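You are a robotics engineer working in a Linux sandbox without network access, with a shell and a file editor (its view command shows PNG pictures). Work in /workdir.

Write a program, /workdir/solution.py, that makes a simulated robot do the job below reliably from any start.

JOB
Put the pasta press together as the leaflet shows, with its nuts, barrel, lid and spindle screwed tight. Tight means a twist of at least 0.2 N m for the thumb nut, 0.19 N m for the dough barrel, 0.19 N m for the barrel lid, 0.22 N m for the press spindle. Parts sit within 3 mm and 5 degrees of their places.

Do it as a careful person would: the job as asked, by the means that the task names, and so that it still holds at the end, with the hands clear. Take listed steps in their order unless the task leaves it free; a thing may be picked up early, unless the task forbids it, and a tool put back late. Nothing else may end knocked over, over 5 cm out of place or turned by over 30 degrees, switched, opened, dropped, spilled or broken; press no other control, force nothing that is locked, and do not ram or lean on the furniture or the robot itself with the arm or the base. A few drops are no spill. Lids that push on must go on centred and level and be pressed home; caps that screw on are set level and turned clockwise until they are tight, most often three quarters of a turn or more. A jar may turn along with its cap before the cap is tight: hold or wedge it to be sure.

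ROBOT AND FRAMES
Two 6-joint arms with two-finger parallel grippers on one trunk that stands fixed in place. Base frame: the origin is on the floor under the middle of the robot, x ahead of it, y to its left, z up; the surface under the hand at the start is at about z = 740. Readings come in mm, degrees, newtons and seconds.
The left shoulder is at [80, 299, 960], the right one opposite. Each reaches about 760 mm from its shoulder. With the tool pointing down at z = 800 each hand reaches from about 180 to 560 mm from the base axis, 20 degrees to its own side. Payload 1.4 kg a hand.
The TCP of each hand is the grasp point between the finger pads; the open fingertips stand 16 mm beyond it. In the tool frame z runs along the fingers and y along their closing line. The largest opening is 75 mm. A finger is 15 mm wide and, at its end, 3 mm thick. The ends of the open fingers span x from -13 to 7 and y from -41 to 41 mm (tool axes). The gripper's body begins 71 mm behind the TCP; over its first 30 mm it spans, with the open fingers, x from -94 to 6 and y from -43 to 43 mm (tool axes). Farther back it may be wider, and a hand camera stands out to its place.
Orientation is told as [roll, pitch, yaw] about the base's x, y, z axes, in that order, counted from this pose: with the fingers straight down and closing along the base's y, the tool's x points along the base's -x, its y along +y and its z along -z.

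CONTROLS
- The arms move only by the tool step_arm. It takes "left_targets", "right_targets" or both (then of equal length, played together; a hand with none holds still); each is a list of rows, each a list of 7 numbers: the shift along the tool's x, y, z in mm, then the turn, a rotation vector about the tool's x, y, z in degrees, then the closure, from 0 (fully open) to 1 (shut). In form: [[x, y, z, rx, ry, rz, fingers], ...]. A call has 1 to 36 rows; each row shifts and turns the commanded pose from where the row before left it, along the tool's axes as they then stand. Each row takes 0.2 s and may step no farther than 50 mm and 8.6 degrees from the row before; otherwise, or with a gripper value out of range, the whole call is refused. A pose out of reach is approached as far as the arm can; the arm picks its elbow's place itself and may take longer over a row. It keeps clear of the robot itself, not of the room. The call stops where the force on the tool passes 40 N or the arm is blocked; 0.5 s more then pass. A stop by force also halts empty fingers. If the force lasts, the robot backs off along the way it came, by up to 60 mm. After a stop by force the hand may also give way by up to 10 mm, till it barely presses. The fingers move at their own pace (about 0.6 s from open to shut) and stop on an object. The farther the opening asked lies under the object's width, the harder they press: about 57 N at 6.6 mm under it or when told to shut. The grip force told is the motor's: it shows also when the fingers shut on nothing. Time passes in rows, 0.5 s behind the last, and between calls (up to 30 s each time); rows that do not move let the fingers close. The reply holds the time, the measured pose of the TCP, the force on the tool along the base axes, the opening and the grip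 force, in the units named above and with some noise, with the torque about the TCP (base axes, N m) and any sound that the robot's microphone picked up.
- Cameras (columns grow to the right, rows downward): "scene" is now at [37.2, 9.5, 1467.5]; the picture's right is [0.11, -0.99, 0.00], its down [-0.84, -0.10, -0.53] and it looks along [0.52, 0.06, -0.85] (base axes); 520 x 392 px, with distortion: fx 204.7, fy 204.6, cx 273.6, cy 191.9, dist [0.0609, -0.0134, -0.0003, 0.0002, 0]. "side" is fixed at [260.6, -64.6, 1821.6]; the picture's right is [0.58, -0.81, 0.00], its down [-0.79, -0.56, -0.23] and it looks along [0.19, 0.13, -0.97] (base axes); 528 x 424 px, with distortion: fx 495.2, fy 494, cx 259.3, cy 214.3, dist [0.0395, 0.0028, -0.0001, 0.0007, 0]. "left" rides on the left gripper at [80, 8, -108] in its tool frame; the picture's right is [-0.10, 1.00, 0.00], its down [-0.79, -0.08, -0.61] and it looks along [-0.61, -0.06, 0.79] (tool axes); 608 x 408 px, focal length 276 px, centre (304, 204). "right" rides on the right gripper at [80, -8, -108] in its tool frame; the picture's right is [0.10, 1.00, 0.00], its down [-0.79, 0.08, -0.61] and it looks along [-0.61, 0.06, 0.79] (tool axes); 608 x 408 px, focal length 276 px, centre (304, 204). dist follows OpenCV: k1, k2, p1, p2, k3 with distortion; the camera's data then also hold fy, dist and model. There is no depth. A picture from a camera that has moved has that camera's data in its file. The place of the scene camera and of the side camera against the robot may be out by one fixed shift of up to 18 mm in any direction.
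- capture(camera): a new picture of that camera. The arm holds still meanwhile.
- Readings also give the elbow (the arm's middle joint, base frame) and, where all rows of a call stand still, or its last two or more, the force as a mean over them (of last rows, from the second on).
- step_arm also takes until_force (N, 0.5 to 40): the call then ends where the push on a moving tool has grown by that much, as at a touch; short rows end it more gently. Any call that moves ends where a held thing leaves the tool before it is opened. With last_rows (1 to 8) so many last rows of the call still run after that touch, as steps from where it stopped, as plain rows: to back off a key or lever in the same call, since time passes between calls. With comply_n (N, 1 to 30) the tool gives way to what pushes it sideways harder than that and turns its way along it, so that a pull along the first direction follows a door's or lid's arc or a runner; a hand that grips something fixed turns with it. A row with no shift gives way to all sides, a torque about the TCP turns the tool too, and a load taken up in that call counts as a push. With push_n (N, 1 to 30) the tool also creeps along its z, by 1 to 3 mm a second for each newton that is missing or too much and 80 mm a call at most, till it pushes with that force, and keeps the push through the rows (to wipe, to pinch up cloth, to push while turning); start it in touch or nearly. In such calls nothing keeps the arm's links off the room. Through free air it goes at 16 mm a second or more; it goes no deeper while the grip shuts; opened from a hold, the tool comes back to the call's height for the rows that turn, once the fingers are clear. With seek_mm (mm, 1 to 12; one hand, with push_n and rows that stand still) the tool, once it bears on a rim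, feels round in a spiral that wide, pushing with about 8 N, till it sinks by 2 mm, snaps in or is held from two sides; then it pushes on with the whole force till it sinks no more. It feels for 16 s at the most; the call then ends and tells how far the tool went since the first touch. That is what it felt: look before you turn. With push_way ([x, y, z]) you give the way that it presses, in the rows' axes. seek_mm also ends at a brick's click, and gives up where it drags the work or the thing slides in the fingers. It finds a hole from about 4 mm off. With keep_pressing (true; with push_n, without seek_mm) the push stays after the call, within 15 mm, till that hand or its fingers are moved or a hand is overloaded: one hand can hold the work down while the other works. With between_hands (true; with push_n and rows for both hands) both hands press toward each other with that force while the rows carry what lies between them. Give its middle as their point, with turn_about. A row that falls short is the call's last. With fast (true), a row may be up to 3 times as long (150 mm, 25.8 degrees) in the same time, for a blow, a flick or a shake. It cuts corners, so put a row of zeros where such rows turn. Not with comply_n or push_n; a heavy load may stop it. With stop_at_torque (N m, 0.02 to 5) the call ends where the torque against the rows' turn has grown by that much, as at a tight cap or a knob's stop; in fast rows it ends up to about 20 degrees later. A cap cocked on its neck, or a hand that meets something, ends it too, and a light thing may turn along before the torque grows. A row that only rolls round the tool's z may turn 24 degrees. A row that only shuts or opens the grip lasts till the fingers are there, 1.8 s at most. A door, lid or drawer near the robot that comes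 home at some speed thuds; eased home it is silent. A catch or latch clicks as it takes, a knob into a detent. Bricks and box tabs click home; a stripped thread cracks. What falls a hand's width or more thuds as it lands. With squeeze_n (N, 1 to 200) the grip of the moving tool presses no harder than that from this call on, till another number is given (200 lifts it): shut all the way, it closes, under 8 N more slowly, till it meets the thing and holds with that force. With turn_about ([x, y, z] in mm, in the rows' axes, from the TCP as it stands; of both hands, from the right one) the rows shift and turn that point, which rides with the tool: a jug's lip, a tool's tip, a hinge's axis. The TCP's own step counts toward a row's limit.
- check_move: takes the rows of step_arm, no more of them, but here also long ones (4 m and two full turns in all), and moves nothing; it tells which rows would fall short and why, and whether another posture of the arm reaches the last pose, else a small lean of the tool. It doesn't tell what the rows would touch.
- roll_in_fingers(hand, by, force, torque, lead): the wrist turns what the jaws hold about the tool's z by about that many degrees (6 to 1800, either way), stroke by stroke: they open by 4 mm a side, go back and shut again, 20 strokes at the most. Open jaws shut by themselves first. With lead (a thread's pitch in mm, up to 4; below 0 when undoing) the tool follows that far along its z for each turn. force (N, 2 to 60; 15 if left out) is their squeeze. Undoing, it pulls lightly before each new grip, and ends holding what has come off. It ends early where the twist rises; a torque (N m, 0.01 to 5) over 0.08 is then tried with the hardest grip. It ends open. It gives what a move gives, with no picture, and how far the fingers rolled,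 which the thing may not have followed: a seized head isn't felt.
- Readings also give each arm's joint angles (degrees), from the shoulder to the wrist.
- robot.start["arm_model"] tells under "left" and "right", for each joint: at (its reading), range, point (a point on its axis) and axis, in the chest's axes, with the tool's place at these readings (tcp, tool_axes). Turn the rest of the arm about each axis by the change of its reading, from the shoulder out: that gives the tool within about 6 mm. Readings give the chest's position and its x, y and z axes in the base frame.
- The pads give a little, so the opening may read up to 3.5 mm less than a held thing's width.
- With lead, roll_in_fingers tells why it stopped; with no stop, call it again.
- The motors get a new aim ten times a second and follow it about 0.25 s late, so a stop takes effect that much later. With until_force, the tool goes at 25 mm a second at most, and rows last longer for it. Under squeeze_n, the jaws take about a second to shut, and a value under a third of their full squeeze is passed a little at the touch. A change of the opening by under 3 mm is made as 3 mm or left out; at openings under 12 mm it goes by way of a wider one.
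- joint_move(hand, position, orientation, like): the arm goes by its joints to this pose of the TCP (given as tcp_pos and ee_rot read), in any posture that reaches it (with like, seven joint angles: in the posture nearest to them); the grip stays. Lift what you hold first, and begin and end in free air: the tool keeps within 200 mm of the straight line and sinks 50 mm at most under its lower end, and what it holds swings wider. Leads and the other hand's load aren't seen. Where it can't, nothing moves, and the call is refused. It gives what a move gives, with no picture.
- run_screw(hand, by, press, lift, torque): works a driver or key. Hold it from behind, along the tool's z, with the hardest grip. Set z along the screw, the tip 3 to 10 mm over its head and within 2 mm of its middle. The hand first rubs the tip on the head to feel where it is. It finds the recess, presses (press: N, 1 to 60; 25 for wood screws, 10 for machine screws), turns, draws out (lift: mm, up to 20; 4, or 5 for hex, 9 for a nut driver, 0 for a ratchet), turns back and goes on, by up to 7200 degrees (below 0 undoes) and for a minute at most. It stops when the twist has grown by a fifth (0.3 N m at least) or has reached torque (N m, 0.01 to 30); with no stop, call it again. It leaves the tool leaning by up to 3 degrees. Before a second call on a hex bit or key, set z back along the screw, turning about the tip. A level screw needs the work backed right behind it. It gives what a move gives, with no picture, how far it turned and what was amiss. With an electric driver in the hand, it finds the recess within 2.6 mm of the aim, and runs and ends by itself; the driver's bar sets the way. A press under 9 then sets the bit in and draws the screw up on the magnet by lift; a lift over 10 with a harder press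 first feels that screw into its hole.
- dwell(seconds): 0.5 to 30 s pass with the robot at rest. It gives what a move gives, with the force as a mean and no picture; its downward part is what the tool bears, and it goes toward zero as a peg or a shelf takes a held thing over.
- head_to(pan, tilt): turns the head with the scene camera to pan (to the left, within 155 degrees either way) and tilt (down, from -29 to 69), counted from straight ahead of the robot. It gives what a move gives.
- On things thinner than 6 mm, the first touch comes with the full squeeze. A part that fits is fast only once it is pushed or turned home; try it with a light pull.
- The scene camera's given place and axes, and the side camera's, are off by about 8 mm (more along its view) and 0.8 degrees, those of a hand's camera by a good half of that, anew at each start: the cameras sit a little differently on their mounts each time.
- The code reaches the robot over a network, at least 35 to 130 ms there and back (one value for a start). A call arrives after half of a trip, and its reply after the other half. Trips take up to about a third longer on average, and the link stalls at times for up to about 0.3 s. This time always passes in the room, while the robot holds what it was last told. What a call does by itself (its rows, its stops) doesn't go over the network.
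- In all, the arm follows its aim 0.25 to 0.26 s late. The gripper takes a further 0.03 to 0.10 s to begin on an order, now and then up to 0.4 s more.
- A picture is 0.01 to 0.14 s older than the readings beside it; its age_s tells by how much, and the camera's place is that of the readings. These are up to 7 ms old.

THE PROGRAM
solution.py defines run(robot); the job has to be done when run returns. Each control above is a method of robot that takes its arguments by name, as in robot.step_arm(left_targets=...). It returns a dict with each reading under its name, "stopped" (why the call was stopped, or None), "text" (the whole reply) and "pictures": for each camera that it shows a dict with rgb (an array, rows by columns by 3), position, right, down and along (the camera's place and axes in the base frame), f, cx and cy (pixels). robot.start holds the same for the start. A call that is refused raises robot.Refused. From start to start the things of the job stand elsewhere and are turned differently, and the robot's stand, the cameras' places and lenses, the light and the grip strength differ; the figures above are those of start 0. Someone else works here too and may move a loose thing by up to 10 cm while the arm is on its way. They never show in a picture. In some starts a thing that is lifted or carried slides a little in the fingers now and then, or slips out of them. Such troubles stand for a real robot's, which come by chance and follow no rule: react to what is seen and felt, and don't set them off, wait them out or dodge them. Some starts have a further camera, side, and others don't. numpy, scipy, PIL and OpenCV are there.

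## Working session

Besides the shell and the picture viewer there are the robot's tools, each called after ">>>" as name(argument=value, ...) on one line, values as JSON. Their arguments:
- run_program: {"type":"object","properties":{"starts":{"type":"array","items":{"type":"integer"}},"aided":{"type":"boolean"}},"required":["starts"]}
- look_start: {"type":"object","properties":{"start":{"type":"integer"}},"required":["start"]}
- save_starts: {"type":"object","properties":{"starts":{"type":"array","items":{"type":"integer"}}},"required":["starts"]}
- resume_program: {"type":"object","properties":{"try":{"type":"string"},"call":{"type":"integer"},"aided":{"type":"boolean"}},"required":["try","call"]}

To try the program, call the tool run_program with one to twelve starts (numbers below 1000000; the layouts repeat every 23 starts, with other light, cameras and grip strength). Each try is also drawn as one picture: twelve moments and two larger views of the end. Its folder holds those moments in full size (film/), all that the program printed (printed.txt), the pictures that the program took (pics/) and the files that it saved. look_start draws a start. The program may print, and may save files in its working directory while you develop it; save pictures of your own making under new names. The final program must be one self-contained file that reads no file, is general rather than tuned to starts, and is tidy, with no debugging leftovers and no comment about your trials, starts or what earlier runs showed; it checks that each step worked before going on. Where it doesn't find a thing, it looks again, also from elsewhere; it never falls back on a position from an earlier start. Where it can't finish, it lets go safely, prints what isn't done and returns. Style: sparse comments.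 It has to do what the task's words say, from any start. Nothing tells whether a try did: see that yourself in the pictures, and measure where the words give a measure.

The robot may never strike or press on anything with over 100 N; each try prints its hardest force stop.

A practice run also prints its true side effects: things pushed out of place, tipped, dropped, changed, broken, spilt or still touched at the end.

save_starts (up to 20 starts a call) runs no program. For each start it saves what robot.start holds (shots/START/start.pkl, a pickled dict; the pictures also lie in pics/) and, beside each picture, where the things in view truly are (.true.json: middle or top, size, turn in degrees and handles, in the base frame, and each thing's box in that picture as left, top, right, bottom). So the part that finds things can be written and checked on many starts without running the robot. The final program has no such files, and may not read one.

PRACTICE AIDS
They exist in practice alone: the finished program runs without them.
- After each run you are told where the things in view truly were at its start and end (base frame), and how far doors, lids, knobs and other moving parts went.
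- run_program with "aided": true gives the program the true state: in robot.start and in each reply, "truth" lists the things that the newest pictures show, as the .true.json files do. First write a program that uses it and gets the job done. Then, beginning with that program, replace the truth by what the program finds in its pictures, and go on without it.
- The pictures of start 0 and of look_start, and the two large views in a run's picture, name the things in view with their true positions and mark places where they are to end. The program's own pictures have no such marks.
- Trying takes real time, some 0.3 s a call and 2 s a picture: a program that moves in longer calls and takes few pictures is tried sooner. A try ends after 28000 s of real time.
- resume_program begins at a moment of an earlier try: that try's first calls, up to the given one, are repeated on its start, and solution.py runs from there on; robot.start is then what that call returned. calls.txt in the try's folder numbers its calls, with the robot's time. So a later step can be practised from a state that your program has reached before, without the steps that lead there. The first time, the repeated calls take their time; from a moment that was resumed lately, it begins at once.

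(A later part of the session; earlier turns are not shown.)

```bash
cd /workdir/dev; cat src/d_finding.py src/e_arm.py
```

```text
# ---------------------------------------------------------------- finding things

def annulus(inner, outer):
    reach = int(outer / CELL) + 1
    r = CELL * np.hypot(*np.mgrid[-reach:reach + 1, -reach:reach + 1])
    kernel = np.float32(ramp(r - inner, -1, 1) * ramp(outer - r, -1, 1) if inner else ramp(outer - r, -1, 1))
    return kernel / kernel.sum()


def peaks(score, least):
    """The highest spots of a map of the table, as (score, xy)."""
    cells = np.argwhere((score == cv2.dilate(score, np.ones((13, 13)))) & (score > least))
    return sorted(((score[tuple(c)], MAP_CORNER + CELL * c) for c in cells), key=best_first)[:8]


def best_first(scored):
    return -scored[0]


def hints(pic, shape, floor=TABLE):
    """Places where the picture has the colours of an upright shape."""
    def share(name, inner, outer, z):
        kernel = annulus(inner, outer)
        shown = cv2.filter2D(pic.from_above(pic.clear, floor + z), -1, kernel)
        coloured = cv2.filter2D(pic.from_above(pic.colour(name) * pic.clear, floor + z), -1, kernel)
        return coloured / (255 * np.maximum(shown, .7))

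    score = np.prod([share(*patch) for patch in shape.patches], 0)
    name, _, outer, z = shape.patches[0]
    if name != "wood" and floor == TABLE:
        score *= 1 - .9 * share(name, 1.2 * outer + 7, 1.2 * outer + 15, z)
    return peaks(cv2.GaussianBlur(score, (0, 0), 1), .25)


def unexplained(world, pics, free):
    """Spots on the once bare table where the pictures show edges that belong to no known thing."""
    logs = count = 0
    for pic in pics:
        clear = pic.clear.copy()
        for thing, A in world.scene(pic).items():
            rims = part_balls(thing.shape, A)[:, :3]
            if rims[:, 2].min() > 20:
                cv2.fillConvexPoly(clear, cv2.convexHull(np.int32(pic.pixels(rims))), 0)
        clear = cv2.erode(clear, np.ones((7, 7)))
        slope = np.sqrt(pic.slopes[..., 0] + pic.slopes[..., 2]) / (pic.image.mean(2) + 20)
        edges, shown = (cv2.GaussianBlur(pic.from_above(image, TABLE + 14) * (free > 4), (0, 0), 6)
                        for image in (ramp(slope, .04, .1) * clear, clear))
        logs, count = logs + shown ** 2 * np.log(edges / (shown + .1) + .02), count + shown ** 2
    return peaks(np.exp((logs + .3 * np.log(.02)) / (count + .3)), .06)


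def likeness(world, pic, shape, T, slack, frames):
    """How well a shape near the frame T explains a picture, with the shift that it asks for; None if unseen."""
    A = inv(pic.camera) @ T
    middle = apply(A, [[0, 0, shape.patches[0][3]]])
    if not 40 < middle[0, 2] < 600 or norm(pic.pixels(middle) - pic.centre) > 330:
        return None
    X, u, n, sure = pic.edges(shape, A)
    blockers = world.blockers(frames, A, shape)
    shown = pic.visible(X, blockers)
    if np.average(shown, weights=sure) < .65:
        return None
    step, score = pic.best_shift(u[shown], n[shown], sure[shown], np.eye(2) * (slack * pic.f / middle[0, 2]) ** 2)

    def share(name, inner, outer, z, blockers):
        spots = np.vstack([circle(inner + (outer - inner) * k, 12, 60 * k) for k in (.2, .5, .8)])
        X = apply(A, np.c_[spots, np.full(len(spots), z)])
        X = X[pic.visible(X, blockers)]
        return pic.sample(pic.colour(name), pic.pixels(X) + step).mean() / 255 if len(X) >= 6 else .6

    score *= .25 + .75 * min(share(*patch, blockers) for patch in shape.patches)
    if T[2, 3] < TABLE + 1:
        score *= ramp(share("wood", shape.radius + 5, shape.radius + 15, 0, blockers + [(shape, A)]), 0, .6)
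    top = apply(pic.camera, middle[0])
    return max(score, 0), (pic.on_plane(pic.pixels(middle)[0] + step, top[2]) - top)[:2]


def verdict(world, scenes, shape, T, slack):
    """The score of a place over all pictures, and the place made better."""
    fits = [fit for pic, frames in scenes if (fit := likeness(world, pic, shape, T, slack, frames))]
    if not fits:
        return 0, T
    scores = np.array([fit[0] for fit in fits])
    score = (scores ** 2).sum() / (scores.sum() + .1) * min(1, .3 + np.mean(scores > .2))
    return score, shift(*np.average([fit[1] for fit in fits], 0, scores ** 3 + 1e-9), 0) @ T


def best_turn(world, pics, shape, xy, slack):
    def score(yaw):
        return verdict(world, scenes, shape, resting(shape, xy, yaw), slack)[0]

    scenes = [(pic, {}) for pic in sorted(pics, key=lambda pic: norm(pic.camera[:2, 3] - xy))[:10]]
    return max(max(range(0, shape.period, 4), key=score) + np.arange(-2, 3), key=score)


def best_pose(world, pics, thing, xy):
    """Of all the ways to rest on the table near xy, the one that explains most edges in the pictures."""
    def judge(pic, T, slack):
        A = inv(pic.camera) @ T
        X, u, n, sure = pic.edges(shape, A, world.blockers(scenes[pic], A, shape))
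        if len(u) < 8:
            return 0, T
        step, _ = pic.best_shift(u, n, sure, np.eye(2) * (slack * pic.f / A[2, 3]) ** 2)
        there, here = (pic.on_plane(u.mean(0) + k * step, apply(pic.camera, X.mean(0))[2]) for k in (1, 0))
        return (pic.support(u + step, n) - .3 * sure).sum(), shift(*there - here) @ T

    shape, scenes, poses = thing.shape, {pic: world.scene(pic) for pic in pics}, []
    for slack in (5 + shape.radius / 3, 3):
        for tip, pic in product((0, *TIPS.get(thing.kind, ())), pics):
            yaws = range(0, 360 if tip % 180 or tip and shape.period else shape.period or 1, 10)
            for _, T in sorted((judge(pic, resting(shape, xy, yaw, tip), slack) for yaw in yaws), key=best_first)[:3]:
                turned = [spun(T, apply(T, UP * shape.height / 2), angle) for angle in (-4, 0, 4)]
                poses += [(sum(judge(pic, T, 1.5)[0] for pic in pics), T) for T in turned]
        best = min(poses, key=best_first)[1]
        xy = apply(best, UP * shape.height / 2)[:2]
    TRACE("best pose", sorted({k: round(s) for s, k in sorted((s, round(lean(T))) for s, T in poses)}.items()))
    return best


def candidates(world, pics, thing, slack, floor=TABLE):
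    """Likely places of an upright part on the table or, on a higher floor, on the press, as (score, frame)."""
    def vacant(xy):
        if floor == TABLE:
            return all(norm(xy - p) > t.shape.core for t, p in places.items() if t.parent is None)
        return (norm(xy - places[world.one("base")]) < DISC.radius
                and all(norm(xy - p) > shape.core for t, p in places.items() if t.kind == thing.kind))

    shape, scenes = world.with_riders(thing), [(pic, world.scene(pic)) for pic in pics]
    places, tried, found = {t: world.pose(t)[:2, 3] for t in world.things if t.known}, [], []
    for _, xy, pic in sorted(((*hint, pic) for pic in pics for hint in hints(pic, shape, floor)), key=best_first):
        if vacant(xy) and sum(norm(xy - p) < 6 + slack for p in tried) < 2:
            tried.append(xy)
            score, T = min((verdict(world, [(pic, {})], shape, resting(shape, xy, yaw, 0, floor), 2.5)
                            for yaw in range(0, shape.period or 1, int(np.clip(shape.period / 18, 1, 10)))), key=best_first)
            if score > .15:
                found.append(verdict(world, scenes, shape, T, slack))
    return found


def locate(world, pics, slack, least=.3):
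    """Gives the things whose places are not known the best free candidates."""
    kinds = {t.kind: t for t in world.things if not t.known}
    found = [(*c, kind) for kind, thing in kinds.items() for c in candidates(world, pics, thing, slack)]
    taken = []
    for score, T, kind in sorted(found, key=best_first):
        xy, thing = T[:2, 3], next((t for t in world.all(kind) if not t.known), None)
        if thing and score > least and all(norm(xy - p) > .8 * (r + thing.shape.core) for p, r in taken):
            shape, yaw = world.with_riders(thing), heading(world.pose(thing)[:, 0])
            if shape.period:
                yaw += wrap(best_turn(world, pics, shape, xy, 1.5) - yaw, shape.period)
            world.stand(thing, xy, yaw, slack + 1)
            taken.append((xy, shape.core))


def find_mount(world, pics):
    """Tries a camera at several distances from its fingers, and keeps the place that fits them best."""
    def fitted(pic, depth):
        world.x[world.slots[pic.side][MOUNT][2]] = depth
        pic.prepare(*world.cameras(pic, world.x))
        x, _, matches = world.fit(pic, [None])
        return matches[None], x

    world.x = min((fitted(*pair) for pair in product(pics, range(-24, 25, 4))), key=best_first)[1]


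def calibrate(world, pics):
    """Learns the arms' errors and the parts' places together, beginning with the base's red disc."""
    def go_through():
        for pic in sorted(pics, key=lambda pic: norm(pic.camera[:3, 3] - world.pose(base)[:3, 3])):
            world.observe(pic)

    base = world.one("base")
    for side in SIDES.values():
        find_mount(world, [pic for pic in pics if pic.side == side][:4])
    for pic in pics:
        world.observe(pic)
    spots = [xy for pic in pics for score, xy in hints(pic, DISC)[:1] if score > .5]
    if not spots:
        return
    base.shape = DISC
    world.stand(base, np.median(spots, 0), 0, 25)
    for slack, least in ((5, .45), (2, .3), (1.5, .3)):
        go_through()
        go_through()
        locate(world, pics, slack, least)
        world.doubt(.3)
        if slack == 2:
            base.shape = SHAPES["base"]
            for thing in (t for t in world.things if t.known and t.shape.period):
                xy = world.pose(thing)[:2, 3]
                world.stand(thing, xy, best_turn(world, pics, thing.shape, xy, 1), 2, 2)
    go_through()


# ---------------------------------------------------------------- clearance

@cache
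def gripper_balls(gap):
    """Balls (x, y, z, radius) in the tool frame that fill the fingers, the gripper's body and the camera."""
    balls = []
    for z in (14.5, 9, 3, -4, -12, -21, -31, -42, -54):
        radius = np.interp(-z, [-15, 16, 53], [1.5, 3.2, 11.5])
        far = np.interp(-z, [-16.5, 2, 48, 64], [-3, -18, -48, -58])
        count = int((8 - far) / max(1.6 * radius, 6)) + 2
        balls += [(x, s * (gap / 2 + radius), z, radius)
                  for x in np.linspace(far + radius, 8 - radius, count) for s in (1, -1)]
    wide = max(gap / 2 + 24, 45) - 16
    balls += [(x, y, z, 17) for x in (-8, -32, -56, -79) for y in np.linspace(-wide, wide, 5) for z in (-80, -98)]
    balls += [(-44, 0, z, 42) for z in (-125, -160)] + [(20, 0, -115, 18), (48, 0, -120, 22)]
    balls += [(76, y, -116, 25) for y in (-14, 0, 14)]
    return np.array(balls)


def part_balls(shape, T):
    rims = [np.c_[circle(outer, int(np.clip(outer / 1.5, 6, 24))) + [x, y], np.zeros(int(np.clip(outer / 1.5, 6, 24)))]
            + [0, 0, z] for x, y, _, outer, foot, top in shape.tubes for z in (foot, top)]
    points = apply(T, np.vstack(rims))
    return np.c_[points, np.zeros(len(points))]


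# The robot's own stand, neck and shoulders.
BODY = [(-9831, 0, 0, 10000, 0, 861), (-60, 0, 0, 130, 0, 1500), (60, 300, 0, 65, 0, 1000), (60, -300, 0, 65, 0, 1000)]


def obstacles(world, but=()):
    """The things that are not held, as upright tubes in the base frame."""
    tubes = BODY + world.strangers
    for thing in world.things:
        if thing.known and thing not in but and thing.parent not in (1, -1):
            tubes += tubes_at(thing.shape, world.pose(thing))
    return np.array(tubes).reshape(-1, 6)


def clearance(balls, tubes):
    low, high = balls[:, :3].min(0) - 50, balls[:, :3].max(0) + 50
    tubes = tubes[(tubes[:, :2] + tubes[:, 3:4] > low[:2]).all(1) & (tubes[:, :2] - tubes[:, 3:4] < high[:2]).all(1)]
    balls = balls[balls[:, 2] - balls[:, 3] < tubes[:, 5].max(initial=0) + 30]
    if not len(balls):
        return 999.0
    r = norm(balls[:, None, :2] - tubes[:, :2], axis=2)
    across = np.maximum(r - tubes[:, 3], np.where(tubes[:, 2] > 0, tubes[:, 2] - r, -999))
    along = np.maximum(tubes[:, 4] - balls[:, 2:3], balls[:, 2:3] - tubes[:, 5])
    apart = np.hypot(np.maximum(across, 0), np.maximum(along, 0)) + np.minimum(np.maximum(across, along), 0)
    return (apart - balls[:, 3:]).min()


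def between(A, B, share):
    return frame(turn(share * turn_of(B[:3, :3] @ A[:3, :3].T)) @ A[:3, :3], (1 - share) * A[:3, 3] + share * B[:3, 3])


def raised(T, by):
    return shift(0, 0, by) @ T


def backed(T, by):
    """The tool's frame drawn back along its fingers and, the more it leans, upward."""
    return raised(T @ shift(0, 0, -by), .4 * by * norm(T[:2, 2]))


def spun(T, axis, angle):
    """The frame T turned clockwise about an upright axis."""
    return shift(*axis[:2], 0) @ frame(rz(-angle)) @ shift(*-axis[:2], 0) @ T


# ---------------------------------------------------------------- moving an arm

class Arm:
    """Moves one arm in true coordinates and works against its joints' friction."""
    PULSE_GAIN = np.array([.6, .75, .6, .55, .45, .5])
    TRAIL = np.array([.3, 1.3, 1.05, 1.4, 1.05, .95])  # how far a moving joint trails its command
    GIVE = np.array([0, .025, .07, .31, .31, .31])  # degrees for each N mm of load per degree
    WEIGHTS = dict(plate=3.5, nut=.5, die=1.5, barrel=2.5, lid=.8, spindle=1.5, dish=.5, piston=.4, leg=.1)

    def __init__(self, rig, name):
        self.rig, self.world, self.name, self.side = rig, rig.world, name, SIDES[name]
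        self.breakaway = np.array([1.05, 2.3, 1.7, 1.8, 1.55, 1.4])  # the pulse that just moves a resting joint
        self.opening, self.held, self.taken_by = 75.0, None, None
        self.q = self.aim = self.gap = self.force = self.moment = self.squeeze = None

    def read(self, reply):
        R = Rotation.from_euler("xyz", reply[self.name + "_ee_rot"], degrees=True).as_matrix() @ DOWN
        q = inverse(self.side, frame(R, reply[self.name + "_tcp_pos"]))
        if q is None or q[2] < BEND + 8:
            j = reply[self.name + "_joint angles"]
            q = np.array([-self.side * j[0], j[1], j[3], j[4], self.side * (90 - j[5]), -self.side * j[6]])
        self.q, self.gap, self.squeeze = q, reply[self.name + "_finger_gap"], reply[self.name + "_gripper_force"]
        self.force, self.moment = np.array(reply[self.name + "_force"]), np.array(reply[self.name + "_moment"])
        if self.aim is None:
            self.aim = q

    def tool(self):
        return self.world.tool(self.side, self.q, self.q - self.aim)

    def joints(self, T, lag=np.zeros(6), rounds=3):
        """The readings at which the tool truly is at T; None out of reach."""
        near = T @ inv(self.tool()) @ forward(self.side, self.q)
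        for _ in range(rounds):
            q = inverse(self.side, near)
            if q is None:
                return None
            near = near @ inv(self.world.tool(self.side, q, lag)) @ T
        return inverse(self.side, near)

    def holding(self, q):
        """The command at which the joints rest at q."""
        if self.held:
            middle = apply(self.world.local(self.held), UP * self.held.shape.height / 2)
            q = q + self.GIVE * self.WEIGHTS[self.held.kind] * self.rates(middle, q)[2]
        return q - [0, .3, .15, 0, 0, 0]

    @staticmethod
    def drag(q):
        """The shoulder's friction grows as the arm stretches out."""
        return np.eye(6)[1] * 1.1 * (levers(q)[0] - .7)

    def balls(self, q, T, gap, load=None):
        elbow, first, second, nominal = links(self.side, q)
        own = gripper_balls(round(gap))
        limb = [first + k * (elbow - first) for k in (0, .2, .4, .7)] + [second]
        balls = [np.c_[apply(T, own[:, :3]), own[:, 3]], np.c_[apply(T @ inv(nominal), limb), np.full(5, 48)]]
        if load:
            balls.append(part_balls(load.shape, T @ self.world.local(load)))
        return np.vstack(balls)

    def row_count(self, start, end, most=7.8):
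        D = inv(forward(self.side, start)) @ forward(self.side, end)
        return int(max(norm(D[:3, 3]) / 44, norm(turn_of(D[:3, :3])) / most, abs(end - start).max() / most)) + 1

    def send(self, aims, opening=None, **options):
        """Plays joint aims, a row each unless they lie too far apart. Returns why it stopped, if it did.

        A new opening is set first, with the arm at rest. A pure roll gives a stop on torque its axis."""
        rows, lead = [], [self.aim + np.eye(6)[5]] * ("stop_at_torque" in options)
        for i, aim in enumerate(lead + [self.holding(self.q)] * 2 * (opening is not None) + list(aims)):
            if i == len(lead) + 1 and opening is not None:
                self.opening = opening
            aim = np.clip(aim, LOWEST - 1.7, HIGHEST + 1.7)
            count = self.row_count(self.aim, aim, 20 if options.get("fast") else 7.8)
            for q in np.linspace(self.aim, aim, count + 1)[1:]:
                D, self.aim = inv(forward(self.side, self.aim)) @ forward(self.side, q), q
                rows.append([*map(float, D[:3, 3]), *map(float, turn_of(D[:3, :3])), 1 - self.opening / 75])
        for i in range(0, len(rows), 36):
            reply = self.rig.call("step_arm", **{self.name + "_targets": rows[i:i + 36]}, **options)
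            stopped = reply["stopped"] or ("out of reach" in reply["text"] and "out of reach")
            if stopped:
                TRACE("send stopped", [line for line in reply["text"].splitlines() if "reach" in line], self.force, self.moment)
                self.sync()
                return stopped
        return None

    def sync(self):
        """Makes the commanded pose known again; any stop resets it, for both arms."""
        for _ in range(5):
            self.aim = np.clip(self.q, LOWEST, HIGHEST)
            T = forward(self.side, self.aim)
            angles = Rotation.from_matrix(T[:3, :3] @ DOWN).as_euler("xyz", degrees=True)
            try:
                self.rig.call("joint_move", hand=self.name, position=T[:3, 3].tolist(), orientation=angles.tolist())
                return
            except Setback:  # too near the robot itself
                away = [*map(float, T[:3, :3].T @ [9, 0, 18]), 0, 0, 0, 1 - self.opening / 75]
                self.rig.call("step_arm", **{self.name + "_targets": [away]})
        raise Setback(f"the {self.name} arm is stuck")

    def follow(self, path, **options):
        """Goes through joint readings, each joint led by as much as it trails. Tells if the twist stopped it."""
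        for _ in range(2):
            aims, at, ways = [], self.q, np.zeros(6)
            for q in path:
                ways = np.where(abs(q - at) > .04, np.sign(q - at), ways)
                aims.append(self.holding(q) + ways * (self.TRAIL + self.drag(q)))
                at = q
            stopped = self.send(aims + aims[-1:], **options)
            if not stopped or "stop_at_torque" in options and "torque" in stopped:
                return bool(stopped)
            if stopped != "out of reach":
                break
            path = path[np.argmin([norm(q - self.q) for q in path]):]
        raise Setback(f"the {self.name} arm was stopped: {stopped}")

    def line(self, start, goal, step):
        D = inv(start) @ goal
        count = int(max(norm(D[:3, 3]) / step, norm(turn_of(D[:3, :3])) / 7)) + 1
        return [self.near(between(start, goal, k / count)) for k in range(1, count + 1)]

    def arc(self, start, axis, angle, step):
        """Joint readings that turn the tool clockwise about an upright axis, beginning gently."""
        angles = np.cumsum(np.minimum(5 * np.arange(1, 40), step))
        angles = np.sign(angle) * np.r_[angles[angles < abs(angle) - 2], abs(angle)]
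        return [self.near(spun(start, axis, a)) for a in angles]

    def glide(self, goal, step=15):
        self.follow(self.line(self.tool(), goal, step))

    def near(self, T):
        """Joint readings for T or, out of reach, for a pose drawn in and leaning forward, or else the nearest."""
        def miss(q):
            M = self.world.tool(self.side, q, np.zeros(6))
            return np.r_[M[:3, 3] - T[:3, 3], 2 * turn_of(M[:3, :3] @ T[:3, :3].T)]

        out = rz(heading(T[:3, 3] - shoulder(self.side)))
        for k in range(25):
            q = self.joints(frame(out @ ry(-2 * k) @ out.T @ T[:3, :3], T[:3, 3] - 4 * k * out[:, 0]), rounds=2)
            if spare(q) > 0:
                return q
        return least_squares(miss, np.clip(self.q, LOWEST + 1, HIGHEST - 1), bounds=(LOWEST, HIGHEST), ftol=1e-3).x

    def travel(self, goal):
        """Goes up, across and down to the goal, clear of all that is known."""
        def column(T, top):
            count = int(np.ceil((top - T[2, 3]) / 30))
            return [self.near(raised(T, by)) for by in np.linspace(0, top - T[2, 3], count + 1)]

        start, tubes, best = self.tool(), np.vstack([obstacles(self.world), (0, 0, 0, 2000, 0, TABLE - 12)]), None
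        for rise in (0, 25, 50, 80, 110, 145, 180, 220):
            top = min(max(start[2, 3], goal[2, 3]) + rise, 1060)
            up, down = column(start, max(top, start[2, 3])), column(goal, max(top, goal[2, 3]))[::-1]
            way = norm(forward(self.side, up[-1])[:3, 3] - forward(self.side, down[0])[:3, 3])
            count = int(max(way / 14, abs(up[-1] - down[0]).max() / 4)) + 1
            room = min(clearance(self.balls(q, self.world.tool(self.side, q, np.zeros(6)),
                                            max(self.gap, self.opening), self.held), tubes)
                       for q in np.linspace(up[-1], down[0], count + 1))
            if best is None or room > best[0]:
                best = room, up[1:] + list(np.linspace(up[-1], down[0], count // 3 + 2)[1:]) + down[1:]
            if room > 20 or (room > 3 and way < 15 and count < 3):
                break
        self.follow(best[1])

    def rates(self, point, q):
        """How a point on the tool and the tool's axes move with each joint."""
        T = forward(self.side, q)
        moved = [forward(self.side, q + .1 * unit) for unit in np.eye(6)]
        return np.array([np.r_[apply(M, point) - apply(T, point), turn_of(M[:3, :3] @ T[:3, :3].T)] for M in moved]).T * 10

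    def pulse(self, change):
        """Moves joints by a fraction of a degree with a one-row pulse, and leaves them at rest."""
        before, wanted = self.q, abs(change) > .05
        size = np.sign(change) * wanted * (self.breakaway + self.drag(before) + np.minimum(abs(change) / self.PULSE_GAIN, 3))
        rest = self.holding(before)
        aims = [rest + size, rest + change * wanted]
        if self.row_count(self.aim, aims[0]) + self.row_count(*aims) > 2:
            aims = [rest]
            for joints in ([1, 1, 0, 0, 0, 0], [0, 0, 1, 0, 1, 0], [0, 0, 0, 1, 0, 1]):
                aims += [aims[-1] + size * joints, aims[-1] + change * wanted * joints]
        if self.send(aims) not in (None, "out of reach"):
            raise Setback(f"the {self.name} arm was stopped")
        excess = ((self.q - before) * np.sign(change) - abs(change)) / (abs(change) + .25)
        self.breakaway = np.clip(self.breakaway - .3 * wanted * np.clip(excess, -1, 1), .8, 3)

    def settle(self, goal, point=(0, 0, 0), across=1.0, along=1.5, twist=3.0, tilt=1.2, tries=7, dip=0):
        """Brings a point on the tool to where it is with the tool at goal, or so that a dip will."""
        limits = np.array([across, across, along, tilt, tilt, twist])
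        for _ in range(tries):
            T, J = self.tool(), self.rates(point, self.q)
            error = np.r_[apply(goal, point) - apply(T, point), turn_of(goal[:3, :3] @ T[:3, :3].T)]
            if dip:
                error[:2] -= J[:2, 1] * error[2] / J[2, 1]
                error[2:] -= J[2:, 1] * -dip / J[2, 1]
            TRACE("settle", error)
            if max(norm(error[:2]) / across, *(abs(error[2:]) / limits[2:])) < 1:
                return True
            weighted, effort = J / limits[:, None], np.diag([3, 1.5, 1.8, .8, .5, .5]) ** 2
            change = np.linalg.solve(weighted.T @ weighted + effort / max(1, norm(error / limits) / 3) ** 2,
                                     weighted.T @ (error / limits))
            if abs(change).max() > 1.5:
                self.follow([self.q + change])
            else:
                self.pulse(change)
        return False

    def dip(self, depth):
        """Lowers the tool by the shoulder joint alone; the other joints rest in their friction."""
        change = np.eye(6)[1] * -depth / self.rates((0, 0, 0), self.q)[2, 1]
        self.follow(np.linspace(self.q, self.q + change, int(abs(depth) / 3) + 2)[1:])

    def relax(self):
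        """Takes the command back to where the arm stands."""
        self.send([self.holding(self.q)] * 2)

    def grip(self, opening):
        self.send([], opening)

    def grips(self, slack=4.5):
        """Whether the shut fingers stand as far apart as the thing that they came for is wide."""
        return max(self.taken_by.hold.width - slack, 1) < self.gap < self.taken_by.hold.width + 3

    def look(self):
        shot = self.rig.call("capture", camera=self.name)["pictures"][self.name]
        return Picture(shot, self.side, self.q, self.q - self.aim, self.gap)


class Rig:
    def __init__(self, robot):
        self.robot, self.world = robot, World()
        self.arms = [Arm(self, name) for name in SIDES]
        for arm in self.arms:
            arm.read(robot.start)

    def call(self, control, **arguments):
        try:
            reply = getattr(self.robot, control)(**arguments)
        except self.robot.Refused as refusal:
            raise Setback(f"{control} was refused: {refusal}") from refusal
        if "left_tcp_pos" in reply:
            for arm in self.arms:
                arm.read(reply)
        return reply
```

```bash
cd /workdir/dev; cat src/f_plans.py; echo ==========; cat src/g_hands.py | head -c 14000
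```

```text
# ---------------------------------------------------------------- planning

PINCH = np.array([-1.0, 0, 7])  # the middle of the pads' ends, in the tool frame
HEEL = np.array([-94.0, 0, -71])  # the corner of the gripper's body

# The ways to hold each part: the height of the pinch, the width there, the opening to come with, the side of the
# fingers that the dish's middle lies on, and how far short the fingers stop.
Hold = namedtuple("Hold", "pinch width opening wall short", defaults=[0, 0])
HOLDS = dict(base=[Hold(48, 8, 34)], dish=[Hold(20, 3.6, 22, 1), Hold(20, 3.6, 22, -1)], leg=[Hold(48, 21.8, 44)],
             plate=[Hold(19.5, 51, 61)], nut=[Hold(13.5, 26.6, 48)], die=[Hold(19.5, 43, 64)],
             barrel=[Hold(58, 57.6, 75)], piston=[Hold(37, 14, 36)], lid=[Hold(13, 58, 75)],
             spindle=[Hold(48, 26, 48), Hold(44, 66, 75, short=5)])
LYING_HOLDS = dict(leg=Hold(45, 21.8, 42, short=4), barrel=Hold(52, 57.6, 75), piston=Hold(17, 44, 64),
                   spindle=Hold(45, 66, 75, short=2))
UPENDED_PINCH = dict(nut=2, die=0, barrel=22, piston=3, lid=4)
# The heights of a part's foot over the table where it meets its place and where it sits, and how far it is led in.
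Part = namedtuple("Part", "mouth seat guided")
PARTS = dict(dish=Part(17, 14, 3), leg=Part(95, 14, 81), plate=Part(95, 74, 21), nut=Part(95, 82, 0),
             die=Part(92, 82, 8), barrel=Part(92, 82, 0), piston=Part(159, 100, 38), lid=Part(159, 149, 0),
             spindle=Part(171, 145, 18))
# For each thread: its pitch and length, how far the hand turns to either side, and how far it rises to turn back.
Thread = namedtuple("Thread", "pitch length sweep lift")
THREADS = dict(nut=Thread(1.25, 7.5, 104, 0), barrel=Thread(2, 5, 104, 0), lid=Thread(2, 5, 104, 0),
               spindle=Thread(1.5, 8.3, 90, 16))
TURNED_IN = ("nut", "barrel", "lid")  # these find their threads only while they turn
TILTS = (0, 10, 20, 30, 38, 45, 51, 56, 60, 63, 66)

Grip = namedtuple("Grip", "yaw tilt hold")
Move = namedtuple("Move", "cost arm thing take put target")
NO_MOVE = Move(np.inf, *[None] * 5)


def grip_frame(foot, grip):
    """The tool's frame when it pinches an upright part."""
    R, point, wall = pointing(grip.yaw, grip.tilt), foot + grip.hold.pinch * UP, grip.hold.wall
    if wall:
        R, point = R @ rx(-11 * wall), point - 46.9 * wall * R[:, 1]
    return frame(R, point - R @ (PINCH + grip.hold.short * UP))


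def upended(T):
    """The frame that the grips on a part at T are counted in: level if it stands, else tipped as the part is."""
    if not toppled(T):
        return shift(*T[:3, 3])
    return frame(ry(180) if lean(T) > 155 else rz(heading(T[:, 2])) @ ry(lean(T)), T[:3, 3])


def tool_on(T, grip):
    return upended(T) @ grip_frame(np.zeros(3), grip)


def ease(arm, frames, gap, tubes):
    """The cost of standing at these tool frames, from the posture and the room left; inf if it cannot be."""
    cost, room = 0, 99
    for T in frames:
        q = arm.joints(T, rounds=1)
        if spare(q) < 1:
            return np.inf
        balls = arm.balls(q, T, gap)
        room = min(room, clearance(balls, tubes), 3 * (balls[:, 2] - balls[:, 3] - TABLE).min() + 5)
        cost = max(cost, 1 - ramp(spare(q), 0, 14) + (q[5] / 150) ** 2 + (q[4] / 50) ** 2)
    return cost + 4 * (1 - ramp(room, 0, 14)) ** 2 if room > 1 else np.inf


def yaws_at(arm, point):
    return heading(point - shoulder(arm.side)) + np.arange(-96, 97, 12)


def overhung(world, thing):
    """Whether a rising part would meet the handle of the standing spindle."""
    spindle, rim = world.one("spindle"), part_balls(thing.shape, world.pose(thing))[:, :2]
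    return thing is not spindle and spindle in loose_things(world) and gaps_to(world, spindle, rim).min() < 6


def plan_takes(arm, thing, tilts):
    """For each way of holding a thing, the grips that take it, as (cost, grip), the best first."""
    world, kind = arm.world, thing.kind
    T, tubes = world.pose(thing), obstacles(world, [thing])

    def cost(grip):
        G, extra = grip_frame(T[:3, 3], grip), ((grip.tilt - 10) / 28) ** 2
        near = tubes
        if by_ends(grip.hold):
            extra += 9
        elif kind == "spindle":
            extra += (wrap(grip.yaw - heading(T[:, 0]), 180) / 26) ** 4
            near = np.vstack([tubes, tubes_at(thing.shape, T)[-4:]])
        return extra + max(ease(arm, [G, backed(G, 25), backed(G, 55)], grip.hold.opening, near),
                           ease(arm, [G, raised(G, 25)], grip.hold.width, tubes))

    def by_ends(hold):
        return kind == "spindle" and hold.width > 60

    for tilt, hold in product(() if overhung(world, thing) else tilts, HOLDS[kind]):
        yaws = heading(T[:, 1]) + np.array([0, 180]) if by_ends(hold) else yaws_at(arm, T[:3, 3])
        yield sorted((cost(grip), grip) for grip in (Grip(yaw, tilt, hold) for yaw in yaws))


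def plan_move(arm, thing, targets, holds):
    """The best way for an arm to set a thing at one of the target frames, given the ways to take it."""
    world, kind, part = arm.world, thing.kind, PARTS[thing.kind]
    tubes, best = obstacles(world, [thing]), Move(np.inf, arm, thing, None, None, targets[0])

    def put_cost(grip, target, fitted):
        foot = target[:3, 3] + UP * fitted * max(part.mouth - part.seat - 9, 0)
        G = grip_frame(foot, grip)
        frames = [G, raised(G, 14)] + [backed(G, 35)] * (grip.tilt > 0)
        if fitted and kind in TURNED_IN:
            frames.append(grip_frame(foot + 8 * UP, grip._replace(yaw=heading(foot - shoulder(arm.side)))))
        elif fitted and part.guided > 9:
            deep = raised(G, 9 - part.guided)
            frames += [deep, backed(deep, 30), backed(deep, 65)]
        return ease(arm, frames, min(grip.hold.width + 10, 75), tubes)

    for takes, target in product(holds, targets):
        fitted = target[2, 3] > TABLE + 1
        if kind == "plate":
            pairs = [(cost, take, take.yaw + heading(target[:, 0]) - take_yaw(arm, thing, take) + k)
                     for cost, take in takes for k in (0, 120, 240)]
        else:
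            pairs = [(*takes[0], yaw) for yaw in yaws_at(arm, target[:3, 3])[-3 * (fitted and kind in TURNED_IN):]]
        for cost, take, yaw in pairs:
            put = take._replace(yaw=yaw)
            if cost < best.cost and (cost := cost + put_cost(put, target, fitted)) < best.cost:
                best = Move(cost, arm, thing, take, put, target)
    return best


def take_yaw(arm, thing, take):
    """The heading of a thing at the moment when it is taken."""
    T = arm.world.pose(thing)
    return heading((grip_frame(UP, take) @ T if thing is arm.held else T)[:, 0])


def cheapest(moves):
    return min(moves, key=lambda move: move.cost, default=NO_MOVE)


def plan_righting(arm, thing, spots):
    """The best move that stands a toppled part up at one of the spots, or leaves it there so that later moves can."""
    def cost(T, grip):
        G = tool_on(T, grip)
        if apply(G, HEEL)[2] < TABLE + 12:
            return np.inf
        return ease(arm, [G, backed(G, 25), backed(G, 55)], grip.hold.opening, tubes)

    def across(tilts, hold):
        return [Grip(90 - 90 * s, s * tilt, hold) for tilt in tilts for s in (1, -1)]

    def standing(take, target):
        puts = [take._replace(yaw=yaw + 180 * (take.tilt < 0)) for yaw in yaws_at(arm, target[:3, 3])[2:-2]]
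        return cheapest(Move(cost(target, put), arm, thing, take, put, target) for put in puts)

    def raising(T):
        return cheapest(end._replace(cost=end.cost + (end.cost < np.inf and cost(T, end.take))) for end in ends)

    shape, T, tubes = thing.shape, arm.world.pose(thing), obstacles(arm.world, [thing])
    hold = LYING_HOLDS.get(thing.kind, HOLDS[thing.kind][0])
    ends = [cheapest(standing(take, resting(shape, spot)) for spot in spots) for take in across(TILTS[3:9], hold)]
    if lean(T) > 155:
        hold = hold._replace(pinch=UPENDED_PINCH[thing.kind])
        takes = [min((cost(T, take := put._replace(yaw=yaw)), take, put) for yaw in range(0, 360, 15))
                 for put in across((125, 135, 142), hold)]
        best = cheapest(Move(20 + cost(T, grip) + cost(target, grip), arm, thing, grip, grip, target)
                        for grip in (Grip(yaw, 172, hold) for yaw in range(0, 360, 20))
                        for target in (resting(shape, spot, 0, 180) for spot in spots))
    else:
        takes, best = [(cost(T, grip), grip, grip) for grip in across(range(40, 150, 10), hold)], raising(T)
    for spot, yaw in product(spots[:2], range(0, 360, 20)) if min(takes)[0] + 4 < best.cost else ():
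        target = resting(shape, spot, yaw, 90)
        then = 4 + raising(target).cost
        best = cheapest([best] + [Move(first + then + cost(target, put), arm, thing, take, put, target)
                                  for first, take, put in takes if first + then < best.cost])
    return best


def trail(middle, rod, goal):
    """The ways of a rod and of the base's middle when that rod is pulled straight till the middle is at goal."""
    end = rod + goal - middle
    for _ in range(4):
        rods, tail, middles = np.linspace(rod, end, 13), rod + (middle - rod) * 1.9, []
        for p in rods:
            tail = p + (tail - p) * norm(middle - rod) * 1.9 / norm(tail - p)
            middles.append(p + (tail - p) / 1.9)
        end = end + goal - middles[-1]
    return rods, np.array(middles)


def map_cells():
    return MAP_CORNER + CELL * np.dstack(np.mgrid[:MAP_SIZE[0], :MAP_SIZE[1]])


def cell_of(xy):
    return tuple(np.clip(np.round((xy - MAP_CORNER) / CELL).astype(int), 0, np.subtract(MAP_SIZE, 1)).T)


def free_table(world, pics):
    """For each cell of the map, how far the table round it bears nothing but known things."""
    wood = sum(pic.from_above(np.uint8(pic.colour("wood") > 128) * pic.clear, TABLE) for pic in pics)
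    seen = sum(pic.from_above(pic.clear, TABLE) for pic in pics)
    free, cells = wood > np.maximum(.25 * seen, .5), map_cells()
    for thing in world.things:
        if thing.known:
            free |= norm(cells - world.pose(thing)[:2, 3], axis=2) < thing.shape.radius + 10 + .4 * thing.shape.height
    free = cv2.morphologyEx(np.uint8(free), cv2.MORPH_CLOSE, np.ones((5, 5)))
    taken = (free == 0) & (seen > .5) & (cells[..., 0] > 260)
    world.strangers = [(*xy, 0, 8, TABLE, TABLE + 50) for xy in cells[::6, ::6][
        (taken & (cv2.dilate(free, np.ones((13, 13))) > 0))[::6, ::6]]]
    return CELL * cv2.distanceTransform(np.pad(free, 1), cv2.DIST_L2, 5)[1:-1, 1:-1]


def reach(side, xy):
    return norm(xy - shoulder(side)[:2], axis=-1)


def loose_things(world):
    return [t for t in world.things if t.known and t.parent is None and t.kind != "base"]


def gaps_to(world, thing, points):
    """How far each point of the table lies from a thing's outline."""
    return np.min([norm(points - [x, y], axis=-1) - r for x, y, _, r, _, _ in tubes_at(thing.shape, world.pose(thing))], 0)


def corridor(world, site):
    """Where the base's middle may pass on its way to the site."""
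    B = world.pose(world.one("base"))
    rod = max(apply(B, np.c_[RODS, np.zeros(3)])[:, :2], key=lambda p: (p - B[:2, 3]) @ (site - B[:2, 3]))
    return np.vstack([np.linspace(B[:2, 3], site, 13), trail(B[:2, 3], rod, site)[1]])


def in_the_way(world, way, margin=14, margin_at_end=24):
    def blocks(gaps):
        return gaps.min() < min(DISC.radius + margin, gaps[0] - 2) or gaps[-1] < DISC.radius + margin_at_end
    return [t for t in loose_things(world) if blocks(gaps_to(world, t, way))]


def plan_site(world, free):
    """Where to bring the base so that both arms can work over it with the fingers straight down."""
    middle = world.pose(world.one("base"))[:2, 3]

    def cost(site):
        way, far = corridor(world, site), [reach(side, site) for side in (1, -1)]
        if free[cell_of(way)].min() < min(DISC.radius + 10, free[cell_of(middle)] - 3):
            return np.inf
        return (sum(dict(holder=50, spindle=6).get(t.kind, 1) for t in in_the_way(world, way))
                + max(min(far) - 360, 0) / 5 + min(max(max(far) - 405, 0) / 12, 8) + norm(site - middle) / 150)

    sites = np.mgrid[290:440:10, -300:301:10].reshape(2, -1).T.astype(float)
    return min((site for site in sites if 320 < min(reach(1, site), reach(-1, site)) < 380), key=cost)


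def spare_spots(world, free, thing, near, sides, way=None):
    """Bare spots on the table for a thing, the best first; the arms on these sides are to reach them."""
    spots = np.mgrid[230:620:15, -620:540:15].reshape(2, -1).T.astype(float)
    room = np.min([free[cell_of(spots)] + 10] + [gaps_to(world, t, spots) for t in world.things
                                                 if t.known and t.parent is None and t is not thing], 0)
    press = world.pose(world.one("base"))[None, :2, 3] if way is None else way
    room = np.minimum(room, norm(spots[:, None] - press, axis=2).min(1) - DISC.radius - 25) - thing.shape.radius
    cost = 5 * (1 - ramp(room, 10, 65)) ** 2 + norm(spots - near, axis=1) / 400
    cost += sum(np.maximum(abs(reach(side, spots) - 370) - 60, 0) / 35 for side in sides)
    return [spots[i] for i in np.argsort(cost) if room[i] > 20 and (thing.parent or norm(spots[i] - near) > 40)]


def plan_haul(arms, site):
    """The best next pull at one of the base's rods: (cost, arm, grip, the rod's way)."""
    world = arms[0].world
    base = world.one("base")
    B, tubes, best = world.pose(base), obstacles(world, [base]), (np.inf, None, None, None)
    middle, rods = B[:2, 3], apply(B, np.c_[RODS, np.zeros(3)])
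    left = norm(site - middle)
    lead = np.r_[(site - middle) * 60 / left, 0]  # the soft arm is commanded this far ahead
    for short, (i, rod) in product([k for k in (0, 15, 30, 50, 80, 120, 170) if k < .7 * left], enumerate(rods)):
        if (rod[:2] - middle) @ (site - middle) < 15 * left and left - short > 70:
            continue
        way, middles = trail(middle, rod[:2], site + (middle - site) * short / left)
        if in_the_way(world, middles, 6, 6) or abs(norm(middles[-1] - site) - short) > 5:
            continue
        way, swerve = np.c_[way, np.full(len(way), rod[2])], norm(middles - np.linspace(*middles[[0, -1]], 13), axis=1).max()
        others = np.vstack([tubes] + [[*p[:2], 0, 4, TABLE, TABLE + 95] for p in np.delete(rods, i, 0)])
        for arm, tilt, aside in product(arms, (5, 15, 25, 33, 40), range(-45, 46, 15)):
            grip = Grip(heading(way[6] - shoulder(arm.side)) + aside, tilt, HOLDS["base"][0])
            G, cost = grip_frame(rod, grip), (short > 0) + short / 80 + (tilt / 40) ** 2 + swerve / 20
            for frames, gap, near in (([G, backed(G, 30), backed(G, 60)], 34, others),
                                      ([grip_frame(p, grip) for p in way[3::3]], 30, tubes),
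                                      ([grip_frame(way[-1] + lead, grip)], 8, np.array(BODY))):
                cost += ease(arm, frames, gap, near) if cost < best[0] else 0
            best = min(best, (cost, arm, grip, way), key=lambda plan: plan[0])
    return best
==========


# ---------------------------------------------------------------- looking, taking and putting

# Poses from which the left hand looks over the table: x, y, z, yaw, tilt. The right hand mirrors them.
SURVEY = [(290, 380, 1000, 5, 0), (400, 400, 980, -70, 12), (440, 400, 990, 15, 12), (530, 280, 990, 0, 28),
          (470, 110, 990, -10, 24), (400, 120, 970, 45, 10), (270, 170, 1000, 10, 0), (330, 150, 1000, -35, 0),
          (280, 110, 990, -80, 0)]
PARK = (230, 500, 1000, 45, 0)
FLOORS = dict(base=(12, 95), dish=(20,), plate=(82,), barrel=(159,))  # where a falling part may land on the press
GAZE = np.array([-.61, 0, .79])  # where the camera looks, past the TCP


def station(side, x, y, z, yaw, tilt):
    return frame(pointing(side * yaw, tilt), [x, side * y, z])


def seen(thing, least=.5):
    return (thing.match or 0) >= least


class Hands(Rig):
    def __init__(self, robot):
        super().__init__(robot)
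        self.free = self.active = self.busy = None
        self.rounds = self.hauls = 0

    def use(self, arm):
        """Parks the other arm."""
        if arm is not self.active:
            if self.active:
                self.active.travel(station(self.active.side, *PARK))
            self.active = arm
            arm.sync()

    def look(self, arm, turned=None):
        """Takes a picture and learns from it; one thing in it may have been turned."""
        pic = arm.look()
        if turned and turned.shape.period and turned.kind != "base":
            self.world.find_heading(pic, turned)
        self.world.observe(pic)
        SHOW(self, pic)
        return pic

    def survey(self):
        """Pictures of the whole table, each time from other places."""
        change, pics = np.array([-15, 20, 0, 12, 3]) * (0, 1, -1)[self.rounds % 3], []
        self.rounds += 1
        for arm in self.arms:
            self.use(arm)
            arm.opening = 75
            for pose in SURVEY + [PARK]:
                arm.travel(station(arm.side, *(pose + change)))
                pics.append(arm.look() if self.free is None else self.look(arm))
        return pics

    def pick_out(self, pics):
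        """Finds upright things whose places are not known."""
        world = self.world
        missing = [t for t in world.things if not t.known]
        locate(world, pics, 2)
        found = [t for t in missing if t.known]
        for pic in pics if found else ():
            world.observe(pic)
        world.strangers = [s for s in world.strangers if all(gaps_to(world, t, np.array(s[:2])) > 30 for t in found)]
        TRACE("picked out", [(t.kind, t.known and self.world.pose(t)[:2, 3]) for t in missing])

    def views(self, point, distance, low=0, turned=None):
        """Pictures of a point from several sides, some of them from lower down."""
        arm = min(self.arms, key=lambda arm: reach(arm.side, point[:2]) - 90 * (arm is self.active))
        for aside, tilt in ((0, 0), (-40, low), (40, low), (80, 0), (-80, 0), (0, -20), (-50, -15), (50, -15)):
            R = pointing(heading(point - shoulder(arm.side)) + aside, tilt)
            T = frame(R, point - distance * R @ GAZE)
            if reach(arm.side, T[:2, 3]) > 215:
                q = arm.near(T)
                if clearance(arm.balls(q, self.world.tool(arm.side, q, np.zeros(6)), 75), obstacles(self.world)) > 12:
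                    self.use(arm)
                    arm.opening = 75
                    arm.travel(T)
                    yield self.look(arm, turned)

    def inspect(self, thing):
        """Measures anew how a part sits on the press; tells whether it is seen there."""
        top, matches = apply(self.world.pose(thing), UP * thing.shape.height), []
        self.world.loosen(thing, [1, 1, 3, 2, 2, 4 * (thing.shape.period > 0)])
        for _ in islice(self.views(top, 60 + .5 * (TABLE + 160 - top[2]), 20, thing), 5):
            if thing.match is not None:
                matches.append(thing.match)
            if len(matches) > 1 and not .45 < np.mean(matches) < .7:
                break
        TRACE("inspected", thing.kind, np.array(matches), self.world.local(thing)[:3, 3], TRUTH(thing.kind))
        return bool(matches) and np.mean(matches) > .62

    def examine(self, thing, T):
        """Looks closely at a place; tells whether the part is there, and notes how it rests."""
        world, matches = self.world, []
        world.lay(thing, T, 0)
        pics = list(islice(self.views(T[:3, 3] + 12 * UP, 60 + thing.shape.height, 22), 3))
        thing.known = False
        if pics:
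            world.lay(thing, T if T[2, 3] > TABLE + 1 else best_pose(world, pics, thing, T[:2, 3]), 2.5)
        for pic in pics * 2:
            world.observe(pic)
            if thing.match is not None:
                matches.append(thing.match)
        thing.known = bool(matches) and np.mean(matches) > .62
        TRACE("examined", thing.kind, np.array(matches), apply(world.pose(thing), UP * thing.shape.height / 2), lean(world.pose(thing)), TRUTH(thing.kind))
        return thing.known

    def spot(self, thing, pics, fell_on_press, tried):
        """Looks for a thing in these pictures, and examines the likeliest places not yet tried."""
        world = self.world
        if thing.kind == "base":
            self.pick_out(pics)
            return thing.known
        floors = [TABLE + z for kind, heights in FLOORS.items() for z in heights
                  if fell_on_press and (kind == "base" or world.one(kind).fitted)]
        upright = sorted((c for z in [TABLE] + floors for c in candidates(world, pics, thing, 2, z)), key=best_first)
        odd = unexplained(world, pics, self.free)
        TRACE("spots", [(round(s, 2), T[:3, 3].round()) for s, T in upright[:3]], [(round(s, 2), xy) for s, xy in odd[:4]])
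        places = [T for score, T in upright if score > .27][:2] + [resting(thing.shape, xy) for _, xy in odd]
        for T in islice((T for T in places if all(norm(T[:3, 3] - p) > 12 for p in tried)), 2 + len(pics) // 6):
            tried.append(T[:3, 3])
            if self.examine(thing, T):
                return True
        return False

    def refind(self, thing):
        """Looks for a thing round where it was, then all over the table."""
        last, pics, tried = np.r_[self.world.pose(thing)[:2, 3], TABLE], [], []
        over_press = gaps_to(self.world, self.world.one("base"), last[:2]) < 40
        thing.known = False
        for pic in islice(self.views(last, 285), 4):
            pics.append(pic)
            if len(pics) > 1 and self.spot(thing, pics, over_press, tried):
                return
        if not self.spot(thing, self.survey(), True, tried):
            raise Setback(f"the {thing.kind} was not found")

    def sight(self, arm, thing, spread=0):
        """Looks at a thing from where the arm stands."""
        self.world.loosen(thing, [spread, spread, 0, 0, 0, spread * (thing.shape.period > 0)])
        self.look(arm, spread and thing)
        if not seen(thing):
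            raise Setback(f"the {thing.kind} is not where it was")

    def come_to(self, arm, thing, grip, foot=(0, 0, 0), far=55):
        """Brings the open fingers round a thing."""
        def goal():
            T = self.world.pose(thing)
            turned = wrap(heading(T[:, 0]) - planned, 180) if thing.kind == "spindle" and not toppled(T) else 0
            return tool_on(T @ shift(*foot), grip._replace(yaw=grip.yaw + turned))

        planned = heading(self.world.pose(thing)[:, 0])
        self.use(arm)
        self.busy, arm.taken_by, arm.opening = thing, grip, grip.hold.opening
        arm.travel(backed(goal(), far))
        self.sight(arm, thing, 2)
        arm.glide(backed(goal(), far / 2))
        self.sight(arm, thing)
        arm.settle(backed(goal(), far / 2), PINCH, across=3, along=6, twist=5, tilt=2.5, tries=4)
        arm.glide(goal(), step=8)
        arm.settle(goal(), PINCH, across=2, along=2.5, twist=4, tilt=1.5, tries=4)
        self.sight(arm, thing)
        arm.settle(goal(), PINCH, across=1.2, along=1.5, twist=4)

    def take(self, move):
        world, arm, thing, grip = self.world, move.arm, move.thing, move.take
        self.come_to(arm, thing, grip)
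        L = inv(arm.tool()) @ world.pose(thing)
        TRACE("take", thing.kind, "pinch at", apply(L, [0, 0, grip.hold.pinch]), "lean", turn_of(arm.tool()[:3, :3] @ tool_on(world.pose(thing), grip)[:3, :3].T))
        arm.grip(0)
        TRACE("gap", arm.gap, arm.squeeze)
        if not arm.grips():
            raise Setback(f"the {thing.kind} is not between the fingers")
        spot = grip.hold.pinch * UP - 46.9 * grip.hold.wall * inv(L)[:3, 1] * [1, 1, 0]
        L = shift(0, -apply(L, spot)[1], 0) @ L
        world.place(thing, L, [2, 1, 1.5, 3, 2, 2] if grip.hold.wall else [.7, .6, .5, 1.5, 1.2, 1.5], arm.side)
        arm.held = thing
        arm.follow([arm.near(raised(arm.tool(), by)) for by in (8, 20, 35)])
        self.check_hold(arm)

    def check_hold(self, arm):
        """Makes sure that the thing is still held, and finds where it lies in the fingers."""
        world, thing = self.world, arm.held
        if not arm.grips(6):
            raise Setback(f"the {thing.kind} slipped out")
        world.loosen(thing, [.3, .1, .3, .3, .8, .3])
        pic = self.look(arm)
        for size in (1, 2.5):
            if not seen(thing, .87 if size == 1 else .7):
                world.reconsider(pic, thing, size * np.array([1.5, .2, 2.5, .6, 3, 1.2]))
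        TRACE("held", thing.match, world.local(thing)[:3, 3], turn_of(world.local(thing)[:3, :3] @ thing.axes.T), arm.gap, "truth", TRUTH(thing.kind))
        if not seen(thing):
            raise Setback(f"the {thing.kind} is not seen in the fingers")

    def carrying(self, move, target):
        """The tool's frame that has the held thing at the target."""
        L = self.world.local(move.thing)
        yaw = heading((grip_frame(UP, move.put) @ L)[:, 0])
        if move.thing.kind == "plate":
            yaw += wrap(heading(target[:, 0]) - yaw, 120)
        return upended(target) @ frame(rz(yaw)) @ inv(L)

    def let_go(self, arm):
        """Opens the fingers; returns the thing's last frame."""
        thing, arm.held = arm.held, None
        T = arm.tool() @ self.world.local(thing)
        self.world.lay(thing, T, 1.5)
        arm.relax()
        arm.grip(min(arm.taken_by.hold.width + 16, 75))
        return T

    def withdraw(self, arm, by=65):
        start = arm.tool()
        arm.follow([arm.near(backed(start, k)) for k in np.linspace(0, by, int(by / 12) + 1)[1:]])

    def set_down(self, move):
        arm, thing = move.arm, move.thing
        arm.travel(raised(self.carrying(move, move.target), 25))
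        self.check_hold(arm)
        goal = raised(self.carrying(move, move.target), 5)
        arm.glide(goal, step=8)
        arm.settle(goal, self.world.local(thing)[:3, 3], across=6, along=3, twist=15)
        arm.dip((arm.tool() @ self.world.local(thing))[2, 3] - move.target[2, 3] + 2)
        TRACE("set down", (arm.tool() @ self.world.local(thing))[:3, 3], lean(arm.tool() @ self.world.local(thing)))
        self.let_go(arm)
        self.withdraw(arm)
        self.sight(arm, thing)

    def plan_aside(self, arm, thing, holds, sides=(), way=None):
        """A move to a bare spot that this arm and the arms on these sides reach."""
        T = arm.tool() @ self.world.local(thing) if thing is arm.held else self.world.pose(thing)
        best = NO_MOVE
        for rank, spot in enumerate(spare_spots(self.world, self.free, thing, T[:2, 3], {arm.side, *sides}, way)[:20:4]):
            move = plan_move(arm, thing, [resting(thing.shape, spot, heading(T[:, 0]))], holds)
            cost = move.cost + .2 * rank + sum(max(reach(side, spot) - 430, 0) / 30 for side in sides)
            if cost < best.cost:
                best = move._replace(cost=cost)
            if best.cost < 2 + .4 * rank:
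                break
        return best

    def set_aside(self, thing, sides=(), way=None):
        """Moves a thing to a bare spot or, if it is hemmed in, one of its neighbours."""
        xy = self.world.pose(thing)[:2, 3]
        near = [t for t in loose_things(self.world)
                if t.kind in PARTS and t is not thing and gaps_to(self.world, t, xy) < thing.shape.radius + 90]
        for part in [thing] + sorted(near, key=lambda t: gaps_to(self.world, t, xy)):
            move = cheapest(self.plan_aside(arm, part, list(plan_takes(arm, part, TILTS)), sides, way) for arm in self.arms)
            TRACE("ASIDE", part.kind, move.cost, move.arm and move.arm.name, move.take, move.put, None if move.target is None else move.target[:2, 3])
            if move.cost < np.inf:
                self.take(move)
                self.set_down(move)
                return
        raise Setback(f"there is no way to move the {thing.kind}")

    def stand_up(self, thing):
        """Sets a toppled part upright, in several moves if need be."""
        world = self.world
        for _ in range(4):
            if toppled(T := world.pose(thing)):
                spots = {arm: spare_spots(world, self.free, thing, T[:2, 3], [arm.side])[:24:8] for arm in self.arms}
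                move = cheapest(plan_righting(arm, thing, spots[arm]) for arm in self.arms)
                TRACE("RIGHTING", thing.kind, move.cost, move.arm and move.arm.name, move.take, move.put, None if move.target is None else (move.target[:3, 3], lean(move.target)))
                if move.cost == np.inf:
                    break
                self.take(move)
                self.set_down(move)
                if not toppled(T := world.pose(thing)) and not self.examine(thing, T):
                    raise Setback(f"the {thing.kind} is not where it was put")
        if toppled(world.pose(thing)):
            raise Setback(f"there is no way to stand the {thing.kind} up")

    def free_hand(self):
        """Sets down what the working hand holds and draws it back."""
        arm = self.active
        thing = arm
```

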